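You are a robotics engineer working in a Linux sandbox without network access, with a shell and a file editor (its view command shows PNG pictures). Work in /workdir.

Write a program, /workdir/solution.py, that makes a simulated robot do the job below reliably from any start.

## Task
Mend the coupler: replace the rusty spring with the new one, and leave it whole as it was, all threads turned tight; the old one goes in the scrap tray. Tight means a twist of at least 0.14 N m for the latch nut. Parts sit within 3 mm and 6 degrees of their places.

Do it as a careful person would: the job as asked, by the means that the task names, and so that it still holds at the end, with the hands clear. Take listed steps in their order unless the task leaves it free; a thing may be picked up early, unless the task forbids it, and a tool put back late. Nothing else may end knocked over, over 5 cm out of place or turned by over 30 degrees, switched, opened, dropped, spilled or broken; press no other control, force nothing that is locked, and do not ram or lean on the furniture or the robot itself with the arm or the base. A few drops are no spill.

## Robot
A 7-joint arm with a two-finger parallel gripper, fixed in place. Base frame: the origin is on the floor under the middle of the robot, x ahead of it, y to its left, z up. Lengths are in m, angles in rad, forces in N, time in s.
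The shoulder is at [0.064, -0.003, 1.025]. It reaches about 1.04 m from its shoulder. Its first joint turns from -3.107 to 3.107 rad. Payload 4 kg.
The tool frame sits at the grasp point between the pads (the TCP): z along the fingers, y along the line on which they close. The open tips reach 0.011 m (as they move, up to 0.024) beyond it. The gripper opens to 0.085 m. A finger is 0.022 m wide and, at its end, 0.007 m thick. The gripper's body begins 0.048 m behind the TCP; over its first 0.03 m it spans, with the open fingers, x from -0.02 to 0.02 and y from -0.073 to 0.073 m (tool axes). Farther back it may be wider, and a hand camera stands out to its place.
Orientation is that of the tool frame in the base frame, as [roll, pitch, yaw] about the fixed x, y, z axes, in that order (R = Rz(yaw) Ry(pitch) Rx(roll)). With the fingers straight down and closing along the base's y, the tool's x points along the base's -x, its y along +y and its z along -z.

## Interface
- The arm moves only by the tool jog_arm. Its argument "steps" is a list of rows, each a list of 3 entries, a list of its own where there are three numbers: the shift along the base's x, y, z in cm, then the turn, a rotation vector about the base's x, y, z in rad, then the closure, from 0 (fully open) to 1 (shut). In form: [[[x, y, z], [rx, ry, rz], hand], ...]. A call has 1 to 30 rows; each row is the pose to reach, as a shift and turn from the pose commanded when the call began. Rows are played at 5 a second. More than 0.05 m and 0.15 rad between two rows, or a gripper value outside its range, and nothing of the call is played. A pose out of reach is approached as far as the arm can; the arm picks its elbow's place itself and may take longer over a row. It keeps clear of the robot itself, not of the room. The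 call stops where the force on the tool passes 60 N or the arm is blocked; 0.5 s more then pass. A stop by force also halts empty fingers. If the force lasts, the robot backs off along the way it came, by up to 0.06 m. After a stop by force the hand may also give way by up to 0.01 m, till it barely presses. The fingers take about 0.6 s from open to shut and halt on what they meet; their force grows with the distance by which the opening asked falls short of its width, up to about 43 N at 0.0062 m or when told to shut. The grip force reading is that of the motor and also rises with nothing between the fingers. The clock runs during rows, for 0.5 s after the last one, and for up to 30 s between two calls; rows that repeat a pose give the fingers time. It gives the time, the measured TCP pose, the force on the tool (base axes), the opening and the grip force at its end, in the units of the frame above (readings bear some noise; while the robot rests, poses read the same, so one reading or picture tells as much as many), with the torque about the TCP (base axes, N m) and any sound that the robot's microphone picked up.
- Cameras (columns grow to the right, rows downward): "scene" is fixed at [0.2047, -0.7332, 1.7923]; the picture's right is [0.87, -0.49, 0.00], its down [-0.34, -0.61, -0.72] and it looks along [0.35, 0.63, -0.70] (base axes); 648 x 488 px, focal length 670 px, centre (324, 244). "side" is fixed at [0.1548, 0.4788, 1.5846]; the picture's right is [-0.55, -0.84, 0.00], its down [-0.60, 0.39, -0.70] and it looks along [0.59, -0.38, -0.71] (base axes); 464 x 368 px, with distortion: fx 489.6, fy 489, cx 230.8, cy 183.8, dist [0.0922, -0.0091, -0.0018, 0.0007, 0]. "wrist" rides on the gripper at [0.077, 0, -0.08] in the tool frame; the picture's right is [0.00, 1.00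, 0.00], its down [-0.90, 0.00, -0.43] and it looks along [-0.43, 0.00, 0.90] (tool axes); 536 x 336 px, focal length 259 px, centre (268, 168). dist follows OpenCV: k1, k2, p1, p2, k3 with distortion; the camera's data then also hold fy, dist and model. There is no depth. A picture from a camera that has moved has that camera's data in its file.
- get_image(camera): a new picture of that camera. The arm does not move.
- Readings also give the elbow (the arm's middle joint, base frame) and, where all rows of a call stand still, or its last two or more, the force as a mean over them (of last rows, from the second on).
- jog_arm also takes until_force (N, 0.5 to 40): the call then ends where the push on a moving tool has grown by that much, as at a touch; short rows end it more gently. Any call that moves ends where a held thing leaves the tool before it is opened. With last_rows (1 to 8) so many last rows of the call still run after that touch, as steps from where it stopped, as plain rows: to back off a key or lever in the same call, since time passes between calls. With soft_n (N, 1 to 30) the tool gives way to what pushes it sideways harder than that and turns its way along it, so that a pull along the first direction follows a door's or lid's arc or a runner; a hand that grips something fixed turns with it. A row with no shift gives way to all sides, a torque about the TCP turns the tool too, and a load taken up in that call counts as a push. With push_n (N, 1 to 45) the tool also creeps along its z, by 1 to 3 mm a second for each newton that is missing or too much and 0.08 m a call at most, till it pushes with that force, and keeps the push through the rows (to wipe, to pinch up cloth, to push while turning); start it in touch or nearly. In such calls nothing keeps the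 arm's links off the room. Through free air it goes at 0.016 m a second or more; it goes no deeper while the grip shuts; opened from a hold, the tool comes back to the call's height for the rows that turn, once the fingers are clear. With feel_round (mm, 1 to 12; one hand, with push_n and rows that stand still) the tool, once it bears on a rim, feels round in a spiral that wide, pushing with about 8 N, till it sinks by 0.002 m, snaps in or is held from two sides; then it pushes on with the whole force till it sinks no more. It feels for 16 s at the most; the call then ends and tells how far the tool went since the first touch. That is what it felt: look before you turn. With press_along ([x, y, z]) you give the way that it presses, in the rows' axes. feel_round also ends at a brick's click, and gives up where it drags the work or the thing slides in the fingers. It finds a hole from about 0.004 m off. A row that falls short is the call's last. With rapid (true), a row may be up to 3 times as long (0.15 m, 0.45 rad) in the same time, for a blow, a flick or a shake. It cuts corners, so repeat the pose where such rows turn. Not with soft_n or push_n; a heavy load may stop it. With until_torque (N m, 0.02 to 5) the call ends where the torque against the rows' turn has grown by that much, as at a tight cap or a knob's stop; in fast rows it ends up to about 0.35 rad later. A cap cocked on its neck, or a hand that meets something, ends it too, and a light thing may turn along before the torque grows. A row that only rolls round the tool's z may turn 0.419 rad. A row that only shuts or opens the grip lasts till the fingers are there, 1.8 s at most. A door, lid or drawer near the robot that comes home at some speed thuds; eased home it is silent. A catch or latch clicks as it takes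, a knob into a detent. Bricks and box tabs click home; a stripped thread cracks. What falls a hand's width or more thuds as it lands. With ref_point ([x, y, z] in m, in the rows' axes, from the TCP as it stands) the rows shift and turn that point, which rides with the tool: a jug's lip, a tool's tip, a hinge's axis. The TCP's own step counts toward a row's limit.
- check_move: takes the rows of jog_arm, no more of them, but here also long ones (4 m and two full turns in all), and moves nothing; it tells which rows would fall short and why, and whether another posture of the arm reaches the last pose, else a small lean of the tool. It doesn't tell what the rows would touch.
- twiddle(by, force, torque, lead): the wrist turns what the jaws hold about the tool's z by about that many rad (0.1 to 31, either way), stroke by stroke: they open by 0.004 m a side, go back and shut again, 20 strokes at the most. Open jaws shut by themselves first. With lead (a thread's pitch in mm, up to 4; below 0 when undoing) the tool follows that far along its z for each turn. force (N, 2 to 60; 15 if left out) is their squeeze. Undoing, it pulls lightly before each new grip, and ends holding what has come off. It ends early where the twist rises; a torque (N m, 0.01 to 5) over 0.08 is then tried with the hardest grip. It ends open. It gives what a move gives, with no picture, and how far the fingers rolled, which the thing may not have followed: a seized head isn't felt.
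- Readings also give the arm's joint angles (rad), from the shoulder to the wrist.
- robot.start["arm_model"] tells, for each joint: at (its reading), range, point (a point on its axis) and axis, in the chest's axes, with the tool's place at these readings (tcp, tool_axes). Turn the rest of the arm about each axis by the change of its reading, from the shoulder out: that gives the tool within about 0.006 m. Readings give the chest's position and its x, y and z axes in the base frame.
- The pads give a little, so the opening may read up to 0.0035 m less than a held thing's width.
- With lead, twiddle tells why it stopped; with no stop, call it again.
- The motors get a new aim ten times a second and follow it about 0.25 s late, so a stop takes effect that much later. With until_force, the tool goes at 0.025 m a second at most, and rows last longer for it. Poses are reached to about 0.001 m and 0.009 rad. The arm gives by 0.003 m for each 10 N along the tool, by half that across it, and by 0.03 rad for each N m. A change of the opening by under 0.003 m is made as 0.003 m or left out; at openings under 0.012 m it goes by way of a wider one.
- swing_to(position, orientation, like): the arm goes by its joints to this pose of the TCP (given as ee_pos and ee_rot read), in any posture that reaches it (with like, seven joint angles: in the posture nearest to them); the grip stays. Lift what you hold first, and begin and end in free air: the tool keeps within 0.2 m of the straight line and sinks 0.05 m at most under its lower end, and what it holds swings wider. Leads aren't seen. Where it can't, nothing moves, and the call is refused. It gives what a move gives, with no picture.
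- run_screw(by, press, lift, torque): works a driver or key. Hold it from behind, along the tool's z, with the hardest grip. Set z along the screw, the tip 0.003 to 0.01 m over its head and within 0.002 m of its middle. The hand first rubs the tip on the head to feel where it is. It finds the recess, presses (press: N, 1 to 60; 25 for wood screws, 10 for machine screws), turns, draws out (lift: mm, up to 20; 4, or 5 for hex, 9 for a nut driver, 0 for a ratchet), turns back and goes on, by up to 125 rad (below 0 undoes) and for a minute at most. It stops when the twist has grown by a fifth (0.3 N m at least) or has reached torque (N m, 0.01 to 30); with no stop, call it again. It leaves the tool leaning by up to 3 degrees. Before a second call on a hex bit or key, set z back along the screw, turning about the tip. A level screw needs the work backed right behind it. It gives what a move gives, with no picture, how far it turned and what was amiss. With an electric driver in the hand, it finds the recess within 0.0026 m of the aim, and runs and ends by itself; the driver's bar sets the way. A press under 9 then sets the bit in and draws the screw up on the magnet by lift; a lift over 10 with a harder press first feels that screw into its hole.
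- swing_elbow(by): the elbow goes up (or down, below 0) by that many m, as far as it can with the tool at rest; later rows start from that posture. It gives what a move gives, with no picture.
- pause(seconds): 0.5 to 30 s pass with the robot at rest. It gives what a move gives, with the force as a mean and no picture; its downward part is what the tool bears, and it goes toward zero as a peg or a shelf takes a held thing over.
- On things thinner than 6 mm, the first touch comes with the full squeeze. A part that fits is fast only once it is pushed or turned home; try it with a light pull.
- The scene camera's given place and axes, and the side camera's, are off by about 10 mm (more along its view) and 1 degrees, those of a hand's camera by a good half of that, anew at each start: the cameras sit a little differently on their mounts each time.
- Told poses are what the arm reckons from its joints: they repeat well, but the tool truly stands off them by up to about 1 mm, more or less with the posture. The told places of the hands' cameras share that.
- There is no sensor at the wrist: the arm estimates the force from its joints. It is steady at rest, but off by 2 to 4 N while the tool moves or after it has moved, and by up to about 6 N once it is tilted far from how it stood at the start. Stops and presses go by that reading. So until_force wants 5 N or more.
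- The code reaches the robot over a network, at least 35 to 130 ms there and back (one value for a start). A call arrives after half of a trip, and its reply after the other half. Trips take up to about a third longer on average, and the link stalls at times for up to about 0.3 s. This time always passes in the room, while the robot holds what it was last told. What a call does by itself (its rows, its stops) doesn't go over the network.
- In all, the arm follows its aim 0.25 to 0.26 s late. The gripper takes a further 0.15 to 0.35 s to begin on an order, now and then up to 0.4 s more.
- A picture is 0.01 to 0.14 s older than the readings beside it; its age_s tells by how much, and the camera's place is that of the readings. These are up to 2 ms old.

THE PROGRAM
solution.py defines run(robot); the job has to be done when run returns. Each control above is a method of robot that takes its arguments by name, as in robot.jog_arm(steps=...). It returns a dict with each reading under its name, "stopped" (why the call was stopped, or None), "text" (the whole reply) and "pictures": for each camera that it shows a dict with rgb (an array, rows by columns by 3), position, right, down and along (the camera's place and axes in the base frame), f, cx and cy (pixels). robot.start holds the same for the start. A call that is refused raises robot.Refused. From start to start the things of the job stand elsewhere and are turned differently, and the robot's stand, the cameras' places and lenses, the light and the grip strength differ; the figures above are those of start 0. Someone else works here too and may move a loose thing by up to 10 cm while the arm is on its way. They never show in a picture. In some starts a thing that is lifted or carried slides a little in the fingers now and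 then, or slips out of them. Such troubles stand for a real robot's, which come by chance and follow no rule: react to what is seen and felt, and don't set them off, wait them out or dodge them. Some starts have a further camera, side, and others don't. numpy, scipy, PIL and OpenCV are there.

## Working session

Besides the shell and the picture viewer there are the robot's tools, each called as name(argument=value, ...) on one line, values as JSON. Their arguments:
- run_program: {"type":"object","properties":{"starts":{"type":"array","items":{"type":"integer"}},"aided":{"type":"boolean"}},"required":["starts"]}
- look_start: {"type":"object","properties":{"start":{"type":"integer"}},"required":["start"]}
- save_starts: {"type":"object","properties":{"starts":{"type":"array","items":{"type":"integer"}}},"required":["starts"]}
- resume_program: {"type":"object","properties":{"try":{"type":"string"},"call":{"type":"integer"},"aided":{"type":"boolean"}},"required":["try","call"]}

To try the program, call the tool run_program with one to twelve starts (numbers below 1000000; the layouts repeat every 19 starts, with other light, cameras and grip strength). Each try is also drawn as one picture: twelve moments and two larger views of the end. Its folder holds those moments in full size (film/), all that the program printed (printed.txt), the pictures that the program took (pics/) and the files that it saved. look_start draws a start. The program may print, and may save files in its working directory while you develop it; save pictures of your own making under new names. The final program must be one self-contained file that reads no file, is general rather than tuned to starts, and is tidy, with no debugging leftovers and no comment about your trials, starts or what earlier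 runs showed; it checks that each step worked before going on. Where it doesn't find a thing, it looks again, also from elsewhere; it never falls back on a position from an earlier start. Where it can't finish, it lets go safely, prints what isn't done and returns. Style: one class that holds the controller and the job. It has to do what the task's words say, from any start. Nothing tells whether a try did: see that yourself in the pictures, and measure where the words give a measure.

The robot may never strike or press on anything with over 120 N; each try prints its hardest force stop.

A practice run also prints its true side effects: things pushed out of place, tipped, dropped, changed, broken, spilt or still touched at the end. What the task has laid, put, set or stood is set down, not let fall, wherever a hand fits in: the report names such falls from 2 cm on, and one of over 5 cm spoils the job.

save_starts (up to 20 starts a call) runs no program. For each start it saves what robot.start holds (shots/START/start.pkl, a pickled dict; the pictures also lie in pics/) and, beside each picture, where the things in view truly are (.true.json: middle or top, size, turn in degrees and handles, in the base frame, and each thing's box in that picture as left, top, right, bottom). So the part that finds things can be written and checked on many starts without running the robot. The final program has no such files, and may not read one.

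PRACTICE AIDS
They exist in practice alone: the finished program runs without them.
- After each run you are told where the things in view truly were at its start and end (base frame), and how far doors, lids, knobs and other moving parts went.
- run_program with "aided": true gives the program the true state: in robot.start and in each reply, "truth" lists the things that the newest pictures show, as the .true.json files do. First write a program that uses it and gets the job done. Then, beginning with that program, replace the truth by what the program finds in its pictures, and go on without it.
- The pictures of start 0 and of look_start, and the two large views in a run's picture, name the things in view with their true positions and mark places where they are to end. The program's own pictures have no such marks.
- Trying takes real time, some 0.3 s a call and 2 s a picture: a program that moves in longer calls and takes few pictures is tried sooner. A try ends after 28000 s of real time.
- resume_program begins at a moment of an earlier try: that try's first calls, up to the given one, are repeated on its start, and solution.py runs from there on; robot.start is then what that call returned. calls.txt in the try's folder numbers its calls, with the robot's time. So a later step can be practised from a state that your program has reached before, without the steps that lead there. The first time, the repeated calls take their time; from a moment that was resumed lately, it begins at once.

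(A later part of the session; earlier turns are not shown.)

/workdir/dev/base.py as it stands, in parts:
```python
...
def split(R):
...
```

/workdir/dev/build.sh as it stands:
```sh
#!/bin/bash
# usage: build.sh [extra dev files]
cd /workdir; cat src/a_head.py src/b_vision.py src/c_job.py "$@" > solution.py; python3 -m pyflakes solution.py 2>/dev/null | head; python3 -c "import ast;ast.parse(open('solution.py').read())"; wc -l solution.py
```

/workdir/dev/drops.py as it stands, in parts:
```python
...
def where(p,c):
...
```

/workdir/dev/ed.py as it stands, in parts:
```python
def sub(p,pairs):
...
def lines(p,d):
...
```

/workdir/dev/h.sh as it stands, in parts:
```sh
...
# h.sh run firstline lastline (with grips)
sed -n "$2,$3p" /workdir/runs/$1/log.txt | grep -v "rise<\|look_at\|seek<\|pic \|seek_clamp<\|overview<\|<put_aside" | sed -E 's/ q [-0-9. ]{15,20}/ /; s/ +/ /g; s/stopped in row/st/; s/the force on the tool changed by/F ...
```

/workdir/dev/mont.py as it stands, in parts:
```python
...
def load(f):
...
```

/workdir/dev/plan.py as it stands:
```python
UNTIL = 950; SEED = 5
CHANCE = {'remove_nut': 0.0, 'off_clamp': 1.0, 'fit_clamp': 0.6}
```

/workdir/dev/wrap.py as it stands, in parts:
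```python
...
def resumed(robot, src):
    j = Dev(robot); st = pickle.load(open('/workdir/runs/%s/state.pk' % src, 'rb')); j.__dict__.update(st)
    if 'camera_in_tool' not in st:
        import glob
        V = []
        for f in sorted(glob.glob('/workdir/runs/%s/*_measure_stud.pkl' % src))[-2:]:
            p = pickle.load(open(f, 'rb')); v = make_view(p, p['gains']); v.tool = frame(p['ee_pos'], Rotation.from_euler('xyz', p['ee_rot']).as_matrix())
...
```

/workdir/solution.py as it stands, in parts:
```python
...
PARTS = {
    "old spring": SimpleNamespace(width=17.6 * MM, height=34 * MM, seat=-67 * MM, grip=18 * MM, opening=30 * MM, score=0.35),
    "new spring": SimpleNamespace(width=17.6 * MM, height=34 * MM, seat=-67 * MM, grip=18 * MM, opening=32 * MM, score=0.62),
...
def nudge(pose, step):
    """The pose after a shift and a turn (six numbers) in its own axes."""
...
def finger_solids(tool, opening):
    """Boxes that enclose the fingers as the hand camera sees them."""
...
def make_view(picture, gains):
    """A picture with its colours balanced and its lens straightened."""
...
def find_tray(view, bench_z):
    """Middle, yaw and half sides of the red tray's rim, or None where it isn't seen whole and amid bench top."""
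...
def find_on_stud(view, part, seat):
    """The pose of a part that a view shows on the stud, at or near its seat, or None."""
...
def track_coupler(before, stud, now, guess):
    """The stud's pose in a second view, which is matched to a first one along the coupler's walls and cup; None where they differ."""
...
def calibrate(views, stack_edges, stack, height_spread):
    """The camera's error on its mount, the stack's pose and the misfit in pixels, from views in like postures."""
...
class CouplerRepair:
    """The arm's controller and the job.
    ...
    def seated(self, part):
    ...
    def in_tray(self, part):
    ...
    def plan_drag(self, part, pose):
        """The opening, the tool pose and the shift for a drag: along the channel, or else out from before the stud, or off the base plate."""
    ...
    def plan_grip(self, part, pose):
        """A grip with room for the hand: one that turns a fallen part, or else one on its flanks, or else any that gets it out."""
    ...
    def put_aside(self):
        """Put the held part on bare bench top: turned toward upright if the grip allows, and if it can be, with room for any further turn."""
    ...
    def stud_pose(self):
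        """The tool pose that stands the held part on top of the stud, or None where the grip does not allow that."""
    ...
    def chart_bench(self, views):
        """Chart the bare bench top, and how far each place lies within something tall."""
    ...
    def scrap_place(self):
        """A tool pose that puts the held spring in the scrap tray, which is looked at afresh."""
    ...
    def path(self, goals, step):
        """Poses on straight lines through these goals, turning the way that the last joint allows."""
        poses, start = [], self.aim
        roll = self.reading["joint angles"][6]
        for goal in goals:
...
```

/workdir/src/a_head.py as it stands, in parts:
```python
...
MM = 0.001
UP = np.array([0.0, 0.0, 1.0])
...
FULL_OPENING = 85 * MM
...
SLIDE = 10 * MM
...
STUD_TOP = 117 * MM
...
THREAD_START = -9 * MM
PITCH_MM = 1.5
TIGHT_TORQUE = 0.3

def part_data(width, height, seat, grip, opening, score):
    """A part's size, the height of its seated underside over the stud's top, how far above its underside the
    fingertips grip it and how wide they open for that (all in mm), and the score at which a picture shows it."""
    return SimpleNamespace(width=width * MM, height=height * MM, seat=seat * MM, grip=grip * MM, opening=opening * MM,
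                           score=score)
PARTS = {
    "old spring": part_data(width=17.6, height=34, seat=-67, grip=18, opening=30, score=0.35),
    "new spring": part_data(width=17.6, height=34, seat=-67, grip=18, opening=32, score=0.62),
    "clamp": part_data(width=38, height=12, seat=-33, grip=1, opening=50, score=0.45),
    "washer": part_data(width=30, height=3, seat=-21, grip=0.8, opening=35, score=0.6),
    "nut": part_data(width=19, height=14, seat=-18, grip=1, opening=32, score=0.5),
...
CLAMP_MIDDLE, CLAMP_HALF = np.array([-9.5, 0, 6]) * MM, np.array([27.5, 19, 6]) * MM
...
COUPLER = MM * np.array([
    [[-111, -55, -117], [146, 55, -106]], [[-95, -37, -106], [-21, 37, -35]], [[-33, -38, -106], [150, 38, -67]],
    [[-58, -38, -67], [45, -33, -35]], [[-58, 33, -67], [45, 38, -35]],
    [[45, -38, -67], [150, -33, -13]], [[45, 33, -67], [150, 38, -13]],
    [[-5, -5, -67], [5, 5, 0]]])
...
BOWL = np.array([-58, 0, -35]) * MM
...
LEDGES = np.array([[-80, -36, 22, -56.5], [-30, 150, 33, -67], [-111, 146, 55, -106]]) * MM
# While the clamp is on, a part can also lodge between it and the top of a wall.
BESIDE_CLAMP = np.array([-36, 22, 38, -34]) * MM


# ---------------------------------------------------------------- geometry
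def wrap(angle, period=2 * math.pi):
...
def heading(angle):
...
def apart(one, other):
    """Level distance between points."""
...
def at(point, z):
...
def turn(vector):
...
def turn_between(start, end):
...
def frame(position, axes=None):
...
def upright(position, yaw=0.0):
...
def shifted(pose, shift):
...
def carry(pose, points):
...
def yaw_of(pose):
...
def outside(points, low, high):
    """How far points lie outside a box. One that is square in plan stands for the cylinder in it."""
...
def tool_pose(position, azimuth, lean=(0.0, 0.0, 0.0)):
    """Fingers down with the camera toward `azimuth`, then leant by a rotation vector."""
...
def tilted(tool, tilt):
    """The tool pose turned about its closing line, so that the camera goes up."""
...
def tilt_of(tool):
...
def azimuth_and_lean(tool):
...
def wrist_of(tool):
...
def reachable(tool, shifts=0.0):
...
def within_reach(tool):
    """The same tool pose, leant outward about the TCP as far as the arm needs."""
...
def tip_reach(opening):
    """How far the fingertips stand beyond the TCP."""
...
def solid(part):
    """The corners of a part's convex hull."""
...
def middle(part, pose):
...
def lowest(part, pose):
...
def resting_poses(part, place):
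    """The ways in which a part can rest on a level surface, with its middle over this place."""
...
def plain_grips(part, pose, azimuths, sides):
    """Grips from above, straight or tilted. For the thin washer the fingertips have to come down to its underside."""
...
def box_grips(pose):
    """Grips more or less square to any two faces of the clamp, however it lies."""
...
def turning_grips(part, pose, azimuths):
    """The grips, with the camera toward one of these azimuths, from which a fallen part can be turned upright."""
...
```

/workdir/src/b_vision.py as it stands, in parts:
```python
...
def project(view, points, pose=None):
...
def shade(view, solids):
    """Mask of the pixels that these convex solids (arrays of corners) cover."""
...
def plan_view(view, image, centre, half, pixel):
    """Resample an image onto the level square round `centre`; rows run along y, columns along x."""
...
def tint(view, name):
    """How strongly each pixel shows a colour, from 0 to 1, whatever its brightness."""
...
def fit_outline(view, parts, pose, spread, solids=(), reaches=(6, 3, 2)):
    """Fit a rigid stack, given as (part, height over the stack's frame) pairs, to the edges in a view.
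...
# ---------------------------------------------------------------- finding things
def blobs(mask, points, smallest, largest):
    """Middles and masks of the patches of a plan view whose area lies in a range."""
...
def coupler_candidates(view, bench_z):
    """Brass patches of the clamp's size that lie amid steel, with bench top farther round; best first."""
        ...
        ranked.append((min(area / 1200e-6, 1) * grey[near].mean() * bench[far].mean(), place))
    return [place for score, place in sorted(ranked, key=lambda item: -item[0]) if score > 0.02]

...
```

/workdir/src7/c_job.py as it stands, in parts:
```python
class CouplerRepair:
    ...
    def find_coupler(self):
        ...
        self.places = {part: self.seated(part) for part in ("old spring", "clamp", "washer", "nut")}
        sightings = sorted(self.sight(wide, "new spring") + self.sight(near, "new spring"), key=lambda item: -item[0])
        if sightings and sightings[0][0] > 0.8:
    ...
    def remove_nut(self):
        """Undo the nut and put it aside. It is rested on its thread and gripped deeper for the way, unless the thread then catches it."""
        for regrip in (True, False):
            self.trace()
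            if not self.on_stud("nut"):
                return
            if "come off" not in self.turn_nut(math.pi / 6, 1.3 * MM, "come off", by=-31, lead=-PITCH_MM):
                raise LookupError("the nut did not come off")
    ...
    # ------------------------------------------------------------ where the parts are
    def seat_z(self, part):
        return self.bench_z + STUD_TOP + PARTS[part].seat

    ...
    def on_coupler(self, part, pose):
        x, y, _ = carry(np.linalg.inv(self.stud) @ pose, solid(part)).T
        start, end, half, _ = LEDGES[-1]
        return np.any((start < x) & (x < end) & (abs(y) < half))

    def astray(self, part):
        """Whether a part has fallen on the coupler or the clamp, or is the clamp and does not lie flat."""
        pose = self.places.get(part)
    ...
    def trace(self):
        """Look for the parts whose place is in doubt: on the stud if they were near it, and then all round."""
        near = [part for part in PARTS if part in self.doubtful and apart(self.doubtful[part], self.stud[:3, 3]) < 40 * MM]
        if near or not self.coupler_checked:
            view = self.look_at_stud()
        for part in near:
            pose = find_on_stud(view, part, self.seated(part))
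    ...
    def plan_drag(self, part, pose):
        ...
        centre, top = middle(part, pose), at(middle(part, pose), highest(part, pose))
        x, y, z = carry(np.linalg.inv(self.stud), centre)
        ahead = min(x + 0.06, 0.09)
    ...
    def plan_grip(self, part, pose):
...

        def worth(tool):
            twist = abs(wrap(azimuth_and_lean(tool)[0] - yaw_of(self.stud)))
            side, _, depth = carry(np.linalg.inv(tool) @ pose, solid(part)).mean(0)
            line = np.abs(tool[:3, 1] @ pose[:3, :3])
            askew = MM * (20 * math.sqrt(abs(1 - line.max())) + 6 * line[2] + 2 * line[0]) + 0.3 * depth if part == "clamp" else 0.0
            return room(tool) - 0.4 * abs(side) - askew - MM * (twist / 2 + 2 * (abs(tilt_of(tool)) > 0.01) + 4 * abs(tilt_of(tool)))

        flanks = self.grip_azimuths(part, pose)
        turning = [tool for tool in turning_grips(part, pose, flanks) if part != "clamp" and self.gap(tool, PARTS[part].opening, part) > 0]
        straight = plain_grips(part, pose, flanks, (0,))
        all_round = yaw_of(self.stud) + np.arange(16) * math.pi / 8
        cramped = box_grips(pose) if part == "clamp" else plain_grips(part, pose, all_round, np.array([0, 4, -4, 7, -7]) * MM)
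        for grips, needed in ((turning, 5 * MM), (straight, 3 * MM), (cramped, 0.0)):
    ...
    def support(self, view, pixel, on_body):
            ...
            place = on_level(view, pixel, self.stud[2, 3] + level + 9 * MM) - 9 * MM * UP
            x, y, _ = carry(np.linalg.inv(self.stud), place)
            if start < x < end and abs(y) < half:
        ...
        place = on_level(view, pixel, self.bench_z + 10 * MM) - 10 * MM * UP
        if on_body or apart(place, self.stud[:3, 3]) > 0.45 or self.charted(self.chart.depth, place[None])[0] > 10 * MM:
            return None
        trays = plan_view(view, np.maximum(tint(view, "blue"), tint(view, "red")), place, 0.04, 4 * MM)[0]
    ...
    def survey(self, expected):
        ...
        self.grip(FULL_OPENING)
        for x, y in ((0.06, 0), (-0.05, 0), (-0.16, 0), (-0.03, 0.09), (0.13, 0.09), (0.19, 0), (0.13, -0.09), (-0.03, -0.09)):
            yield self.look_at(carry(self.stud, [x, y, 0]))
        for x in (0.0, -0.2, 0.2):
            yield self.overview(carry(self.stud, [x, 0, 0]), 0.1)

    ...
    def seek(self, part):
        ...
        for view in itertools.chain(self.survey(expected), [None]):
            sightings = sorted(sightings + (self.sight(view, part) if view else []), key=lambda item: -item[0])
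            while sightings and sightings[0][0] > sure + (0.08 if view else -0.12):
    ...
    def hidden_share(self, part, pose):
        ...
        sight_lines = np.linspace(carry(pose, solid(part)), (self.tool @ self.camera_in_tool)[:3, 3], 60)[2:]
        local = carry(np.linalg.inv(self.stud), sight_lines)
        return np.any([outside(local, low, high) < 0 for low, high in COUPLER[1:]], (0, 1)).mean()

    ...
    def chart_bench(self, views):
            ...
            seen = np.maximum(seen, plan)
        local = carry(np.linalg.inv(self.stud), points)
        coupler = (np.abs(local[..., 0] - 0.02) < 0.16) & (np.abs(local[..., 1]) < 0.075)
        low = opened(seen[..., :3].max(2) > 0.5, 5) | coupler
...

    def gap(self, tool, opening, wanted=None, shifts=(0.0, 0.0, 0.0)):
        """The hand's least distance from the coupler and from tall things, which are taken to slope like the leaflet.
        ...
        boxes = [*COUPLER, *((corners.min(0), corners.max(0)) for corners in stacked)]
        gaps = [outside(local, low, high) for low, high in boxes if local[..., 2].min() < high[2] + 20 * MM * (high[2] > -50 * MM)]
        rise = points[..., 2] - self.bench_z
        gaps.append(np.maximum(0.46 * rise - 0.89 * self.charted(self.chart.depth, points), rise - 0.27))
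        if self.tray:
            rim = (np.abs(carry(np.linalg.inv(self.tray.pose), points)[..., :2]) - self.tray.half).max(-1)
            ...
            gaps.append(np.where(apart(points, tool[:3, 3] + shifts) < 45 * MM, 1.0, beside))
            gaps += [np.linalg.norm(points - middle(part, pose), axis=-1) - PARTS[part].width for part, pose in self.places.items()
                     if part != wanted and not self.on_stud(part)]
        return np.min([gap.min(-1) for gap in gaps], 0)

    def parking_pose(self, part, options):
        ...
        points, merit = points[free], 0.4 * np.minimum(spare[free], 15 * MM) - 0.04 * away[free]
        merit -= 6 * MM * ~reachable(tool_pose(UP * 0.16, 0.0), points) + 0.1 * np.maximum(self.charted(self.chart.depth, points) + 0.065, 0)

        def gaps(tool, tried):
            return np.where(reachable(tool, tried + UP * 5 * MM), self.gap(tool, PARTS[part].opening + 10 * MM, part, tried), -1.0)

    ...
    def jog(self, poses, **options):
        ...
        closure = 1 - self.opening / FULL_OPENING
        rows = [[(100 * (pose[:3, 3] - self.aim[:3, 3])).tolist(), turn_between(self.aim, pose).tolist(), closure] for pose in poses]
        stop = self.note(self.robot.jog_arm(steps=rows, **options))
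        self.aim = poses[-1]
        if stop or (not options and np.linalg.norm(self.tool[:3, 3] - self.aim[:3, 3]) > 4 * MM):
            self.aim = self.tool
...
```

```bash
cd /workdir && python3 - <<'EOF'
exec(open('/workdir/dev/ed.py').read())
sub('src/a_head.py', [('''    """A part's size, the height of its seated underside over the stud's top, how far above its underside the
    fingertips grip it and how wide they open for that (all in mm), and the score at which a picture shows it."""
''','''    """What is known of a part, from figures in mm.

    `seat` is the height of its seated underside over the stud's top, `grip` how far above its underside the
    fingertips take it, `opening` how wide they open for that, and `score` the match at which a picture shows it.
    """
'''),
('''BESIDE_CLAMP = np.array([-36, 22, 38, -34]) * MM

def''','''BESIDE_CLAMP = np.array([-36, 22, 38, -34]) * MM


def''') if False else ('TIGHT_TORQUE = 0.3\n\ndef','TIGHT_TORQUE = 0.3\n\n\ndef'),
])
L=open('src/c_job.py').read().split('\n')
def show(a,b): print('\n'.join(L[a-1:b])); print('--')
for a,b in ((68,71),(177,180),(226,239),(446,463),(484,497),(579,583),(629,637),(645,647),(658,661),(706,712),(716,735),(780,790),(805,819),(828,863),(872,881),(897,902),(909,920),(938,941)): pass
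lines('src/c_job.py', {
(69,70): '''
            places = [at(place, self.seat_z("clamp")) for place in coupler_candidates(wide, self.bench_z)[:2]]
            stack = next(filter(None, (find_stack(wide, place, 0.05) for place in places)), None)
''',
102: '''
            position = at(stack[:3, 3], self.bench_z + STUD_TOP + height)
            self.move(within_reach(tool_pose(position, yaw_of(stack))), settle=True)
''',
123: '''
        """Undo the nut and put it aside.

        It is rested on its thread and gripped deeper for the way, unless the thread then catches it.
        """
''',
179: '''
        whole = all(self.fitted(part) for part in ("clamp", "washer", "nut"))
        if not (tight and whole and self.places["nut"][2, 3] < self.seat_z("nut") + 4 * MM):
''',
185: '''
        """Turn the nut, stroke by stroke, till the reason for a stop holds `until`; returns the last reason."""
''',
199: '''
            z -= self.reading["fingers rolled"] * PITCH_MM * MM / (2 * math.pi)
            z = np.clip(z, self.seat_z("nut"), self.stud[2, 3] + THREAD_START)
''',
214: '''
        if self.on_stud(part) and part == "clamp":
            return abs(wrap(yaw_of(self.places[part]) - yaw_of(self.stud))) < math.radians(4.5)
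        return self.on_stud(part)
''',
226: '''
        askew = part == "clamp" and pose[2, 2] < 0.999
        return askew or self.on_coupler(part, pose) or not self.on_bench(part, pose)
''',
229: '''
        """Whether the part is the clamp, and lies so near another on the bench that no finger fits between them."""
''',
234: '''
                   for other, pose in self.places.items() if other != part and self.on_bench(other, pose))
''',
239: '''
        place = carry(np.linalg.inv(self.tray.pose), middle(part, self.places[part]))
        return np.all(np.abs(place[:2]) < self.tray.half)
''',
253: '''
        near = [part for part in PARTS
                if part in self.doubtful and apart(self.doubtful[part], self.stud[:3, 3]) < 40 * MM]
''',
270: '''
        """Bring stray parts out to bare bench top. The clamp is moved where it may hide one or be in its way."""
''',
336: '''
        clear = shifted(start, UP * (self.stud[2, 3] - lowest(part, start @ self.hold)))
        if self.move(clear, step=4 * MM, until_force=9):
''',
345: '''
        """The pose from which the hand sets out for a grip: above the part, and above the stud if that is near."""
''',
366: '''
        """Take a part out of the bowl; tells whether it did. One that lies at the wall is drawn to the middle."""
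''',
395: '''
        """Take the washer with the fingertips just clear of what it lies on: lightly, lest its rim slip out."""
''',
446: '''
        """The opening, tool pose and shift for a drag: along the channel, out from before the stud, or sideways."""
''',
(454,462): '''
        offsets = itertools.product((0, 6, -6, 9 + spread, -9 - spread), (0, 2 + spread, -2 - spread))
        choices = itertools.product(sorted(offsets, key=np.linalg.norm), np.array([0, 22, 30, 40, 60]) * MM,
                                    (0.0, 0.2, -0.2, 0.45), yaw_of(self.stud) + np.arange(8) * math.pi / 4)
        presses = []
        for (side, across), opening, tilt, azimuth in choices:
            finger = (opening + 7 * MM) / 2 * (opening > 0)
            tool = tilted(tool_pose(top, azimuth), tilt) @ frame([side * MM, across * MM + finger, -tip_reach(opening)])
            if reachable(tool) and self.gap(tool, opening) > 0:
                presses.append((opening, tool))
        for shift in (carry(self.stud, [*end, z]) - centre for end in ends):
            gaps = [self.gap(tool, opening, shifts=np.linspace(0, shift, 7)).min() for opening, tool in presses]
            if max(gaps, default=0) > 0 and np.linalg.norm(shift) > 8 * MM:
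                return *presses[np.argmax(np.minimum(gaps, 3 * MM))], shift
''',
475: '''
        """A grip with room for the hand: one that turns a fallen part, else one on its flanks, else any at all."""
''',
(486,490): '''
            side, _, depth = carry(np.linalg.inv(tool) @ pose, solid(part)).mean(0)
            tilt = abs(tilt_of(tool))
            cost = 0.4 * abs(side) + MM * (self.twist_of(tool) / 2 + 2 * (tilt > 0.01) + 4 * tilt)
            if part == "clamp":
                line = np.abs(tool[:3, 1] @ pose[:3, :3])
                cost += MM * (20 * math.sqrt(abs(1 - line.max())) + 6 * line[2] + 2 * line[0]) + 0.3 * depth
            return room(tool) - cost
''',
493: '''
        turning = [tool for tool in turning_grips(part, pose, flanks)
                   if part != "clamp" and self.gap(tool, PARTS[part].opening, part) > 0]
''',
496: '''
        sides = np.array([0, 4, -4, 7, -7]) * MM
        cramped = box_grips(pose) if part == "clamp" else plain_grips(part, pose, all_round, sides)
''',
504: '''
        """Put the held part on bare bench top, if it can be turned toward upright and with room for a further turn."""
''',
542: '''
        fits = (self.held == "new spring" and abs(self.tilt) < 0.32 and reachable(seated)
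                and self.gap(seated, PARTS[self.held].opening) > 2 * MM)
''',
554: '''
        angles = yaw_of(self.stud) + np.array([1, 4, 0, 3, 2, 5]) * math.pi / 3
        rings = [radius * MM * heading(angle) for radius in (2.2, 4.2) for angle in angles]
''',
581: '''
        spread = [0.5 * MM, 0.5 * MM, 4 * MM, 0.01, 0.03, 0.01]
        fits = [fit_outline(view, [(self.held, 0)], view.tool @ shifted(self.hold, UP * slide), spread)
''',
629: '''
        solids = [carry(pose, solid(other)) for other, pose in others.items()]
        covered = self.cover(view, COUPLER[-1:]) | shade(view, solids)
''',
632: '''
        taken = [self.stud[:3, 3], *(middle(other, pose) for other, pose in others.items())]
        taken += [carry(self.stud, BOWL)] * (part == "washer")
''',
(634,637): '''
        pixels = peaks(likely * (covered == 0), 6 * MM * scale, 0.05)
        places = (self.support(view, pixel, body[pixel[1], pixel[0]]) for pixel in pixels)
        places = (place for place in places if place is not None and apart(taken, place).min() > 12 * MM)
        found = [match(view, layers, part, resting_poses(part, place), 10 * MM)
                 for place in itertools.islice(places, 14)]
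        return best_first((score, pose) for pose, score in found if apart(taken, middle(part, pose)).min() > 12 * MM)
''',
640: '''
        """The point under a part that shows at this pixel, or None where none can rest or be told from glints."""
''',
646: '''
        ledges = [BESIDE_CLAMP] * bool(self.on_stud("clamp")) + list(LEDGES[:2] if on_body else LEDGES)
        for start, end, half, level in ledges:
''',
(659,660): '''
        azimuths = yaw_of(self.stud) + np.array([0, 1, -1, 2]) * math.pi / 2
        tools = (within_reach(tool_pose(at(place - 20 * MM * heading(azimuth), self.travel_z() + lift), azimuth))
                 for lift in np.arange(6) * 0.04 for azimuth in azimuths)
''',
675: '''
            marks = [[0, 0, 0], [0.04, 0, 0]]
            if stud is None or apart(carry(stud, marks), carry(self.stud, marks)).max() < 1.2 * MM:
''',
678: '''
            self.places |= {part: change @ pose for part, pose in self.places.items() if self.on_coupler(part, pose)}
''',
687: '''
        for x, y in ((0.06, 0), (-0.05, 0), (-0.16, 0), (-0.03, 0.09),
                     (0.13, 0.09), (0.19, 0), (0.13, -0.09), (-0.03, -0.09)):
''',
702: '''
        """A small part's pose, or None. Sightings are checked from right above: clear ones at once, faint ones last."""
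''',
709: '''
                checked = [best] if apart(place, expected) < 12 * MM else self.sight(self.look_at(place), part)
                for score, pose in checked:
''',
(715,735): '''
        """The clamp's pose, or None. Unless it lies flat on the bench as expected, it is looked at from three sides."""
        expected = self.doubtful["clamp"]
        for view in self.survey(expected):
            pose, score = match_clamp(view, at(expected, self.bench_z), 0.07)
            on_bench = expected[2] < self.bench_z + 20 * MM and not self.on_coupler("clamp", pose)
            if on_bench and score > PARTS["clamp"].score:
                pose = self.flat_clamp(view, nose_first([view], pose))
                if pose is not None:
                    return pose
            places = [place for place, _ in brass_patches(view, self.bench_z + 0.04)
                      if apart(place, self.stud[:3, 3]) < 0.3 and not self.in_tall_thing(place)]
            for place in sorted(places, key=lambda place: apart(place, expected)):
                pose = self.fallen_clamp(place)
                if pose is not None:
                    return pose
        return None

    def fallen_clamp(self, place):
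        """The pose of a clamp that lies near this place in any way, from three views, or None."""
        self.grip(FULL_OPENING)
        views = [self.look_at(carry(upright(place, yaw_of(self.stud)), offset))
                 for offset in ([0.03, 0.045, 0], [0.03, -0.045, 0], [-0.015, 0, 0])]
        pose = fit_box(views, place)
        if pose is None or pose[2, 2] < 0.93:
            return pose
        floor = self.support(views[-1], project(views[-1], carry(pose, CLAMP_MIDDLE)), False)
        if floor is None or abs(carry(pose, at(CLAMP_MIDDLE, 0))[2] - floor[2]) > 8 * MM:
            return pose
        flat = self.flat_clamp(views[-1], upright(at(pose[:3, 3], floor[2]), yaw_of(pose)))
        return pose if flat is None else flat
''',
738: '''
        """The clamp's pose if it lies flat near a guess. On the bench, a riding washer has to be over its hole."""
''',
749: '''
        """The part's exact pose as seen from just above, or None where it has gone. A hidden part keeps its pose."""
''',
782: '''
            layers = np.dstack([tint(view, name) for name in ("bench", "blue", "red")] + [view.hidden == 0])
            plan, points = plan_view(view, layers, centre, half, pixel)
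''',
790: '''
        room = distance_transform_edt(seen[..., 0] > 0.5)
        self.chart = SimpleNamespace(points=points, pixel=pixel, room=room * pixel, depth=depth * pixel)
''',
807: '''
        stacked = [self.local(carry(pose, solid(part))) for part, pose in self.places.items() if self.on_stud(part)]
''',
809: '''
        gaps = [outside(local, low, high) for low, high in boxes
                if local[..., 2].min() < high[2] + 20 * MM * (high[2] > -50 * MM)]
''',
(818,819): '''
            gaps += [np.linalg.norm(points - middle(part, pose), axis=-1) - PARTS[part].width
                     for part, pose in self.places.items() if part != wanted and not self.on_stud(part)]
''',
833: '''
        merit -= 6 * MM * ~reachable(tool_pose(UP * 0.16, 0.0), points)
        merit -= 0.1 * np.maximum(self.charted(self.chart.depth, points) + 0.065, 0)
''',
836: '''
            gap = self.gap(tool, PARTS[part].opening + 10 * MM, part, tried)
            return np.where(reachable(tool, tried + UP * 5 * MM), gap, -1.0)
''',
840: '''
            wrist_free = self.charted(self.chart.depth, points + at(wrist_of(tool), 0)) < 0.1
            chosen = np.flatnonzero(reachable(tool, points + UP * 5 * MM) & wrist_free)
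''',
(843,846): '''
                gap = gaps(tool, points[chosen])
                if regrips:
                    gap = np.minimum(gap, np.max([gaps(regrip, points[chosen]) for regrip in regrips], 0))
                worth = np.minimum(gap, 15 * MM) + merit[chosen] - MM * self.twist_of(tool)
                worth[gap < MM] = -math.inf
                if worth.max() > best[0]:
                    best = (worth.max(), shifted(tool, points[chosen[np.argmax(worth)]]))
''',
(854,855): '''
        all_round = [carry(self.stud, [x, 0, 0]) for x in (0.25, 0.0, -0.25)]
        views = itertools.chain((self.look_at(place) for place in last_seen),
                                (self.overview(place, 0.1) for place in last_seen + all_round))
''',
863: '''

        def worth(tool):
            cost = 0.05 * np.linalg.norm(tool[:2, 2]) + 0.02 * apart(tool[:3, 3], self.tray.pose[:3, 3])
            return min(self.gap(tool, 35 * MM, self.held), 15 * MM) - cost

        return max(options, key=worth)
'''.replace('\n\n        def worth','\n#BLANK\n        def worth'),
874: '''
        rows = [[(100 * (pose[:3, 3] - self.aim[:3, 3])).tolist(), turn_between(self.aim, pose).tolist(), closure]
                for pose in poses]
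''',
880: '''
            axes = turn(0.3 * turn_between(self.aim, self.tool)) @ self.aim[:3, :3]
            self.aim = frame(0.7 * self.aim[:3, 3] + 0.3 * self.tool[:3, 3], axes)
''',
(900,901): '''
            angle = abs(spin) + np.linalg.norm(lean_to - lean)
            count = max(1, math.ceil(max(np.linalg.norm(shift) / step, angle / 0.14)))
            poses += [tool_pose(start[:3, 3] + shift * k, azimuth + spin * k, lean + (lean_to - lean) * k)
                      for k in np.arange(1, count + 1) / count]
''',
(910,913): '''
            batch = poses[first:first + 22]
            stop = self.jog(batch, **options)
            if stop and options:
                return stop
            if stop or (np.linalg.norm(self.tool[:3, 3] - batch[-1][:3, 3]) > 15 * MM and "push_n" not in options):
''',
919: '''
        hang = 0.0
        if self.held:
            hang = np.linalg.norm(carry(self.hold, solid(self.held)) * (0.3, 0, 1), axis=1).max() + SLIDE + 4 * MM
''',
938: '''
        """Go up as far as the hand needs, across and down to a pose; with `direct`, a small change is made at once."""
''',
940: '''
        far = apart(goal[:3, 3], self.aim[:3, 3]) > (30 * MM if direct else 3 * MM)
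        if far or np.linalg.norm(turn_between(self.aim, goal)) > 0.2:
''',
})
s=open('src/c_job.py').read().replace('#BLANK','')
open('src/c_job.py','w').write(s)
sub('src/c_job.py', [
('''    def seat_z(self, part):
''','''    def local(self, points):
        """Points in the stud's frame."""
        return carry(np.linalg.inv(self.stud), points)

    def twist_of(self, tool):
        """How far the camera's side of the hand is turned from the coupler's tail."""
        return abs(wrap(azimuth_and_lean(tool)[0] - yaw_of(self.stud)))

    def seat_z(self, part):
'''),
('''        x, y, _ = carry(np.linalg.inv(self.stud) @ pose, solid(part)).T
''','''        x, y, _ = self.local(carry(pose, solid(part))).T
'''),
('''    def astray(self, part):
''','''    def on_bench(self, part, pose):
        return lowest(part, pose) < self.bench_z + 10 * MM

    def astray(self, part):
'''),
('''x, y, z = carry(np.linalg.inv(self.stud), centre)''','''x, y, z = self.local(centre)'''),
('''x, y, _ = carry(np.linalg.inv(self.stud), place)''','''x, y, _ = self.local(place)'''),
('''        local = carry(np.linalg.inv(self.stud), sight_lines)
        return np.any([outside(local, low, high) < 0''','''        return np.any([outside(self.local(sight_lines), low, high) < 0'''),
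('''        local = carry(np.linalg.inv(self.stud), points)
        coupler =''','''        local = self.local(points)
        coupler ='''),
('''        local = carry(np.linalg.inv(self.stud), points)
        stacked''','''        local = self.local(points)
        stacked'''),
('''sorted(self.sight(wide, "new spring") + self.sight(near, "new spring"), key=lambda item: -item[0])''','''best_first(self.sight(wide, "new spring") + self.sight(near, "new spring"))'''),
('''sorted(sightings + (self.sight(view, part) if view else []), key=lambda item: -item[0])''','''best_first(sightings + (self.sight(view, part) if view else []))'''),
('''or self.charted(self.chart.depth, place[None])[0] > 10 * MM:
            return None''','''or self.in_tall_thing(place):
            return None'''),
('''    def gap(self, tool, opening, wanted''','''    def in_tall_thing(self, place):
        return self.charted(self.chart.depth, place[None])[0] > 10 * MM

    def gap(self, tool, opening, wanted'''),
])
sub('src/b_vision.py', [
('''def blobs(mask''','''def best_first(scored):
    """Pairs of a score and a thing, sorted by falling score."""
    return sorted(scored, key=lambda item: -item[0])


def blobs(mask'''),
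('''sorted(ranked, key=lambda item: -item[0])''','best_first(ranked)'),
])
EOF
awk 'length>120 {print FILENAME" "FNR": "$0}' src/*.py; dev/build.sh; diff src7/c_job.py src/c_job.py | grep -c '^[<>]'
```

```text
1946 solution.py
273
```

```bash
cd /workdir && cat > dev/lint.py <<'EOF'
import ast, builtins, re, symtable
src=open('/workdir/solution.py').read(); tree=ast.parse(src)
top=symtable.symtable(src,'s','exec'); G={s.get_name() for s in top.get_symbols() if s.is_assigned() or s.is_imported() or s.is_namespace()}
def walk(t):
    for s in t.get_symbols():
        if s.is_global() and s.is_referenced() and s.get_name() not in G and not hasattr(builtins,s.get_name()): print('undefined',s.get_name(),'in',t.get_name())
    for c in t.get_children(): walk(c)
walk(top)
names=[n.id for n in ast.walk(tree) if isinstance(n,ast.Name) and isinstance(n.ctx,ast.Load)]
for g in G:
    if g not in names and g!='run': print('unused global',g)
attrs=[n.attr for n in ast.walk(tree) if isinstance(n,ast.Attribute) and isinstance(n.ctx,ast.Load)]
cls=[n for n in tree.body if isinstance(n,ast.ClassDef)][0]
meth={f.name for f in cls.body if isinstance(f,ast.FunctionDef)}
stored={n.attr for n in ast.walk(cls) if isinstance(n,ast.Attribute) and isinstance(n.ctx,ast.Store) and isinstance(n.value,ast.Name) and n.value.id=='self'}
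for m in meth|stored:
    if m not in attrs and m!='__init__': print('unused attr',m)
for n in ast.walk(cls):
    if isinstance(n,ast.Attribute) and isinstance(n.value,ast.Name) and n.value.id=='self' and n.attr not in meth|stored: print('undefined attr',n.attr)
for f in ast.walk(tree):
    if isinstance(f,ast.FunctionDef):
        st={n.id for n in ast.walk(f) if isinstance(n,ast.Name) and isinstance(n.ctx,ast.Store)}|{a.arg for a in f.args.args}
        ld={n.id for n in ast.walk(f) if isinstance(n,ast.Name) and isinstance(n.ctx,ast.Load)}
        for u in st-ld-{'_','self'}: print('unused local',u,'in',f.name)
print('lint done', max(map(len,src.split('\n'))))
EOF
python3 dev/lint.py
cat > dev/equiv.py <<'EOF'
import glob, pickle, sys, numpy as np, types, time
from scipy.spatial.transform import Rotation
def mod(d):
    m=types.ModuleType(d); exec(''.join(open(f).read() for f in sorted(glob.glob('/workdir/%s/[abc]_*.py'%d))), m.__dict__); return m
A,B=mod(sys.argv[1]),mod(sys.argv[2])
def flat(x):
    if x is None: return [-999.]
    if isinstance(x,str): return [len(x)]
    if isinstance(x,types.SimpleNamespace): return flat([x.__dict__[k] for k in sorted(x.__dict__)])
    if isinstance(x,(list,tuple)): return [v for y in x for v in flat(y)]
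    return list(np.asarray(x,float).ravel())
def view(M,f):
    p=pickle.load(open(f,'rb')); v=M.make_view(p,p['gains']); v.told=p['told']; v.pose=M.nudge(v.told,p['mount'])
    v.tool=M.frame(p['ee_pos'],Rotation.from_euler('xyz',p['ee_rot']).as_matrix()); v.opening=p['w']; v.hidden=M.shade(v,M.finger_solids(v.tool,v.opening)); return v
def job(M,r):
    j=M.CouplerRepair.__new__(M.CouplerRepair); j.__dict__.update(pickle.load(open(r+'/state.pk','rb')))
    j.misses=[];j.blocked=[];j.doubtful={};j.held=None;j.opening=.05;j.tilt=0.; j.reading={'joint angles':[0]*7}; j.aim=j.tool=M.tool_pose(j.stud[:3,3]+M.UP*.1,0.3); return j
def tests(M,r):
    out={}; j=job(M,r); rng=np.random.default_rng(1)
    ov=[view(M,f) for f in sorted(glob.glob(r+'/*_overview.pkl'))[:2]]; ms=[view(M,f) for f in sorted(glob.glob(r+'/*_measure_stud.pkl'))[:2]]
    out['cand']=M.coupler_candidates(ov[0],.74); out['tray']=M.find_tray(ov[0],.74)
    st=[M.find_stack(v,M.at(j.stud[:3,3],.824),.05) for v in ms]; out['stack']=st
    out['cal']=M.calibrate(ms,[s.edges for s in st],st[1].pose,.003)
    j.chart_bench(ov); out['chart']=[j.chart.room,j.chart.depth]
    for f in sorted(glob.glob(r+'/*_seek.pkl'))[:6]:
        v=view(M,f)
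        for part in ('washer','nut','new spring','old spring'): out[f[-12:]+part]=j.sight(v,part)
    fs=sorted(glob.glob(r+'/*_seek_clamp.pkl'))[1:4]
    if len(fs)==3:
        V=[view(M,f) for f in fs]; P=M.brass_patches(V[2],.78)
        if P: out['box']=M.fit_box(V,P[0][0])
    fs=sorted(glob.glob(r+'/*_look_at_stud.pkl'))
    V=[view(M,f) for f in (fs[0],fs[-1])]; out['track']=M.track_coupler(V[0],j.stud,V[1],j.stud)
    for part in ('nut','clamp','washer'): out['on'+part]=M.find_on_stud(V[0],part,j.seated(part))
    for k in range(8):
        part=['nut','washer','new spring','clamp'][k%4]
        loc=[[.03,.02,-.067],[-.03,.047,-.106],[.0,.12,-.117]][rng.integers(3)]
        P=M.resting_poses(part,M.carry(j.stud,loc)); pose=P[rng.integers(len(P))]
        j=job(M,r); j.places[part]=pose
        g=out['grip%d'%k]=j.plan_grip(part,pose); out['astray%d'%k]=[j.astray(part),j.fitted(part),j.in_tray(part)]
        try: out['drag%d'%k]=j.plan_drag(part,pose)
        except LookupError as e: out['drag%d'%k]=str(e)
        if g is not None:
            del j.places[part]; j.held=part; j.hold=np.linalg.inv(g)@pose; j.tilt=M.tilt_of(g)
            j.set_down=lambda goal: goal
            try: out['park%d'%k]=j.put_aside()
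            except LookupError as e: out['park%d'%k]=str(e)
            out['z%d'%k]=[j.travel_z(),j.stud_pose(),j.path([g,M.shifted(g,M.UP*.1)],.04)]
            j.look_at=lambda p: ov[0]; j.overview=lambda p,b: ov[1]
            try: out['scrap%d'%k]=j.scrap_place()
            except LookupError as e: out['scrap%d'%k]=str(e)
    return out
for r in sys.argv[3:]:
    t=time.time(); a=tests(A,'/workdir/runs/'+r); t1=time.time(); b=tests(B,'/workdir/runs/'+r)
    bad=[k for k in a if len(flat(a[k]))!=len(flat(b[k])) or not np.allclose(flat(a[k]),flat(b[k]),atol=1e-6)]
    print(r,len(a),'differ:',bad,'%.0f %.0f s'%(t1-t,time.time()-t1))
EOF
for r in 034_start26 034_start27 034_start30 033_start32; do python3 dev/equiv.py src7 src $r & done; wait
```

```text
lint done 120
034_start26 73 differ: [] 243 267 s
034_start30 73 differ: [] 282 270 s
034_start27 79 differ: [] 297 269 s
Still running in the background as job /tmp/bash_jobs.1000/f9910c04d842 (pid 2711).
```

```bash
cd /workdir; cat /tmp/bash_jobs.1000/f9910c04d842/stdout | tail -5; cat /tmp/bash_jobs.1000/f9910c04d842/rc; pgrep -af equiv; nproc; uptime
```

```text
lint done 120
034_start26 73 differ: [] 243 267 s
034_start30 73 differ: [] 282 270 s
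034_start27 79 differ: [] 297 269 s
033_start32 76 differ: [] 457 258 s
0
2
 09:19:06 up  2:04,  0 users,  load average: 0.04, 0.24, 0.81
```

```bash
cd /workdir && cp solution.py dev/final_035.py && rm -rf src8 && cp -r src src8 && echo "UNTIL = 850; SEED = 5
CHANCE = {'remove_nut': 0.0, 'off_clamp': 1.0, 'fit_clamp': 0.6}" > dev/plan.py && dev/build.sh dev/wrap.py dev/plan.py dev/cyc.py dev/e9.py
```

```text
2120 solution.py
```

run_program(starts=[26,30,32,36], aided=true)

```text
start 26: the program ran to its end; ended at 930 s after 505 calls; force stops 0; side effects: none; picture: runs/035_start26/film.png
truly, at the start (base frame, m): ball coupler middle [0.511, -0.481, 0.798], turned 43.0 degrees; new spring middle [0.286, -0.627, 0.761], turned 59.0 degrees; ball clamp middle [0.489, -0.501, 0.83], turned 43.0 degrees; latch washer middle [0.496, -0.495, 0.837], turned 43.0 degrees; latch nut middle [0.496, -0.495, 0.846], turned 43.0 degrees; rusty spring middle [0.496, -0.495, 0.807], turned 43.0 degrees; scrap top [0.666, -0.284, 0.744], turned 41.0 degrees; coupler leaflet middle [0.308, -0.319, 0.873], turned 47.0 degrees
truly, at the end (base frame, m): ball coupler middle [0.511, -0.481, 0.798], turned 43.0 degrees; new spring middle [0.286, -0.627, 0.761], turned 59.0 degrees; ball clamp middle [0.467, -0.453, 0.757], turned -25.0 degrees; latch washer middle [0.3, -0.546, 0.748], turned -147.0 degrees; latch nut middle [0.488, -0.335, 0.747], turned 13.0 degrees; rusty spring middle [0.497, -0.495, 0.807], turned 25.0 degrees; scrap top [0.666, -0.284, 0.744], turned 41.0 degrees; coupler leaflet middle [0.308, -0.319, 0.873], turned 47.0 degrees; latch parts tray middle [0.314, -0.667, 0.746], turned 59.0 degrees; scrap tray middle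 [0.666, -0.284, 0.754], turned 41.0 degrees; blue bullet plug middle [0.204, -0.747, 0.746], turned -135.0 degrees; leg eye middle [0.785, -0.601, 0.752], turned 40.0 degrees; blue test lead middle [0.104, -0.669, 0.742]; blue bullet plug middle [0.182, -0.77, 0.746], turned -135.0 degrees; yellow bullet plug middle [0.166, -0.786, 0.746], turned -135.0 degrees; brown bullet plug middle [0.758, -0.194, 0.746], turned -135.0 degrees
clamp slip; ok; fingers met something on the way to the washer.; fingers met something on the way to the washer.; fingers met something on the way to the washer.; FAILED the washer was not found; clamp slip; ok; clamp slip; fingers missed the clamp.; fingers missed the clamp.; fingers missed the clamp.; FAILED the clamp was not found;

start 30: the program ran to its end; ended at 918 s after 483 calls; force stops 0; side effects: none; picture: runs/035_start30/film.png
truly, at the start (base frame, m): ball coupler middle [0.659, -0.038, 0.798], turned 74.0 degrees; new spring middle [0.585, -0.283, 0.761], turned 98.0 degrees; ball clamp middle [0.651, -0.067, 0.83], turned 74.0 degrees; latch washer middle [0.654, -0.058, 0.837], turned 74.0 degrees; latch nut middle [0.654, -0.058, 0.846], turned 74.0 degrees; rusty spring middle [0.654, -0.058, 0.807], turned 74.0 degrees; scrap top [0.677, 0.222, 0.744], turned 99.0 degrees; coupler leaflet middle [0.391, -0.051, 0.873], turned 88.0 degrees; latch parts tray middle [0.632, -0.297, 0.746], turned 98.0 degrees; blue test lead middle [0.496, -0.45, 0.742]
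truly, at the end (base frame, m): 
clamp slip; ok; ok; clamp slip; ok; ok; clamp slip; clamp slip; ok;

start 32: the program ran to its end; ended at 895 s after 422 calls; force stops 0; side effects: none; picture: runs/035_start32/film.png
truly, at the start (base frame, m): ball coupler middle [0.638, 0.255, 0.798], turned 91.0 degrees; new spring middle [0.603, 0.031, 0.761], turned 83.0 degrees; ball clamp middle [0.639, 0.226, 0.83], turned 91.0 degrees; latch washer middle [0.638, 0.235, 0.837], turned 91.0 degrees; latch nut middle [0.638, 0.235, 0.846], turned 91.0 degrees; rusty spring middle [0.638, 0.235, 0.807], turned 91.0 degrees; scrap top [0.618, 0.526, 0.744], turned 79.0 degrees; coupler leaflet middle [0.393, 0.275, 0.873], turned 92.0 degrees; latch parts tray middle [0.645, 0.006, 0.746], turned 83.0 degrees
truly, at the end (base frame, m): ball coupler middle [0.638, 0.255, 0.798], turned 91.0 degrees; new spring middle [0.603, 0.031, 0.761], turned 83.0 degrees; ball clamp middle [0.639, 0.226, 0.83], turned 91.0 degrees; latch washer middle [0.636, 0.226, 0.752], turned 118.0 degrees; latch nut middle [0.544, 0.428, 0.747], turned 61.0 degrees; rusty spring middle [0.638, 0.235, 0.807], turned 90.0 degrees; scrap top [0.618, 0.526, 0.744], turned 79.0 degrees; coupler leaflet middle [0.389, 0.275, 0.873], turned 91.0 degrees; latch parts tray middle [0.645, 0.006, 0.746], turned 83.0 degrees; scrap tray middle [0.618, 0.526, 0.754], turned 79.0 degrees; leg eye middle [0.93, 0.38, 0.752], turned 85.0 degrees; blue bullet plug middle [0.623, -0.134, 0.746], turned -90.0 degrees; blue bullet plug middle [0.623, -0.166, 0.746], turned -90.0 degrees; blue test lead middle [0.496, -0.15, 0.742]; brown bullet plug middle [0.623, 0.649, 0.746], turned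 -90.0 degrees
clamp slip; FAILED the washer was not found; ok; clamp slip; ok; ok; clamp slip; ok; ok; clamp slip; ok; clamp slip; ok;

start 36: the program ran to its end; ended at 970 s after 477 calls; force stops 0; side effects: none; picture: runs/035_start36/film.png
truly, at the start (base frame, m): ball coupler middle [0.648, 0.151, 0.798], turned 78.0 degrees; new spring middle [0.584, -0.09, 0.761], turned 93.0 degrees; ball clamp middle [0.642, 0.122, 0.83], turned 78.0 degrees; latch washer middle [0.644, 0.132, 0.837], turned 78.0 degrees; latch nut middle [0.644, 0.132, 0.846], turned 78.0 degrees; rusty spring middle [0.644, 0.132, 0.807], turned 78.0 degrees; scrap top [0.629, 0.428, 0.744], turned 103.0 degrees; coupler leaflet middle [0.385, 0.159, 0.873], turned 91.0 degrees; latch parts tray middle [0.63, -0.107, 0.746], turned 93.0 degrees; blue test lead middle [0.496, -0.25, 0.742]; blue bullet plug middle [0.623, -0.234, 0.746], turned -90.0 degrees; yellow test lead middle [0.496, -0.305, 0.742]
truly, at the end (base frame, m): ball coupler middle [0.648, 0.151, 0.798], turned 78.0 degrees; new spring middle [0.584, -0.09, 0.761], turned 93.0 degrees; ball clamp middle [0.734, 0.123, 0.746], turned -12.0 degrees; latch washer middle [0.744, 0.122, 0.753], turned 178.0 degrees; latch nut middle [0.54, 0.233, 0.747], turned -71.0 degrees; rusty spring middle [0.644, 0.132, 0.807], turned 67.0 degrees; scrap top [0.629, 0.428, 0.744], turned 103.0 degrees; leg eye middle [0.93, 0.28, 0.752], turned 85.0 degrees; latch parts tray middle [0.63, -0.107, 0.746], turned 93.0 degrees; scrap tray middle [0.629, 0.428, 0.754], turned 103.0 degrees; coupler leaflet middle [0.385, 0.159, 0.873], turned 91.0 degrees; blue bullet plug middle [0.623, -0.234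, 0.746], turned -90.0 degrees; blue bullet plug middle [0.623, -0.266, 0.746], turned -90.0 degrees; yellow bullet plug middle [0.623, -0.289, 0.746], turned -90.0 degrees; brown bullet plug middle [0.623, 0.549, 0.746], turned -90.0 degrees; blue test lead middle [0.496, -0.25, 0.742]
clamp slip; ok; ok; clamp slip; ok; washer did not come up with the fingers.; ok; clamp slip; ok; ok; clamp slip; time;
```

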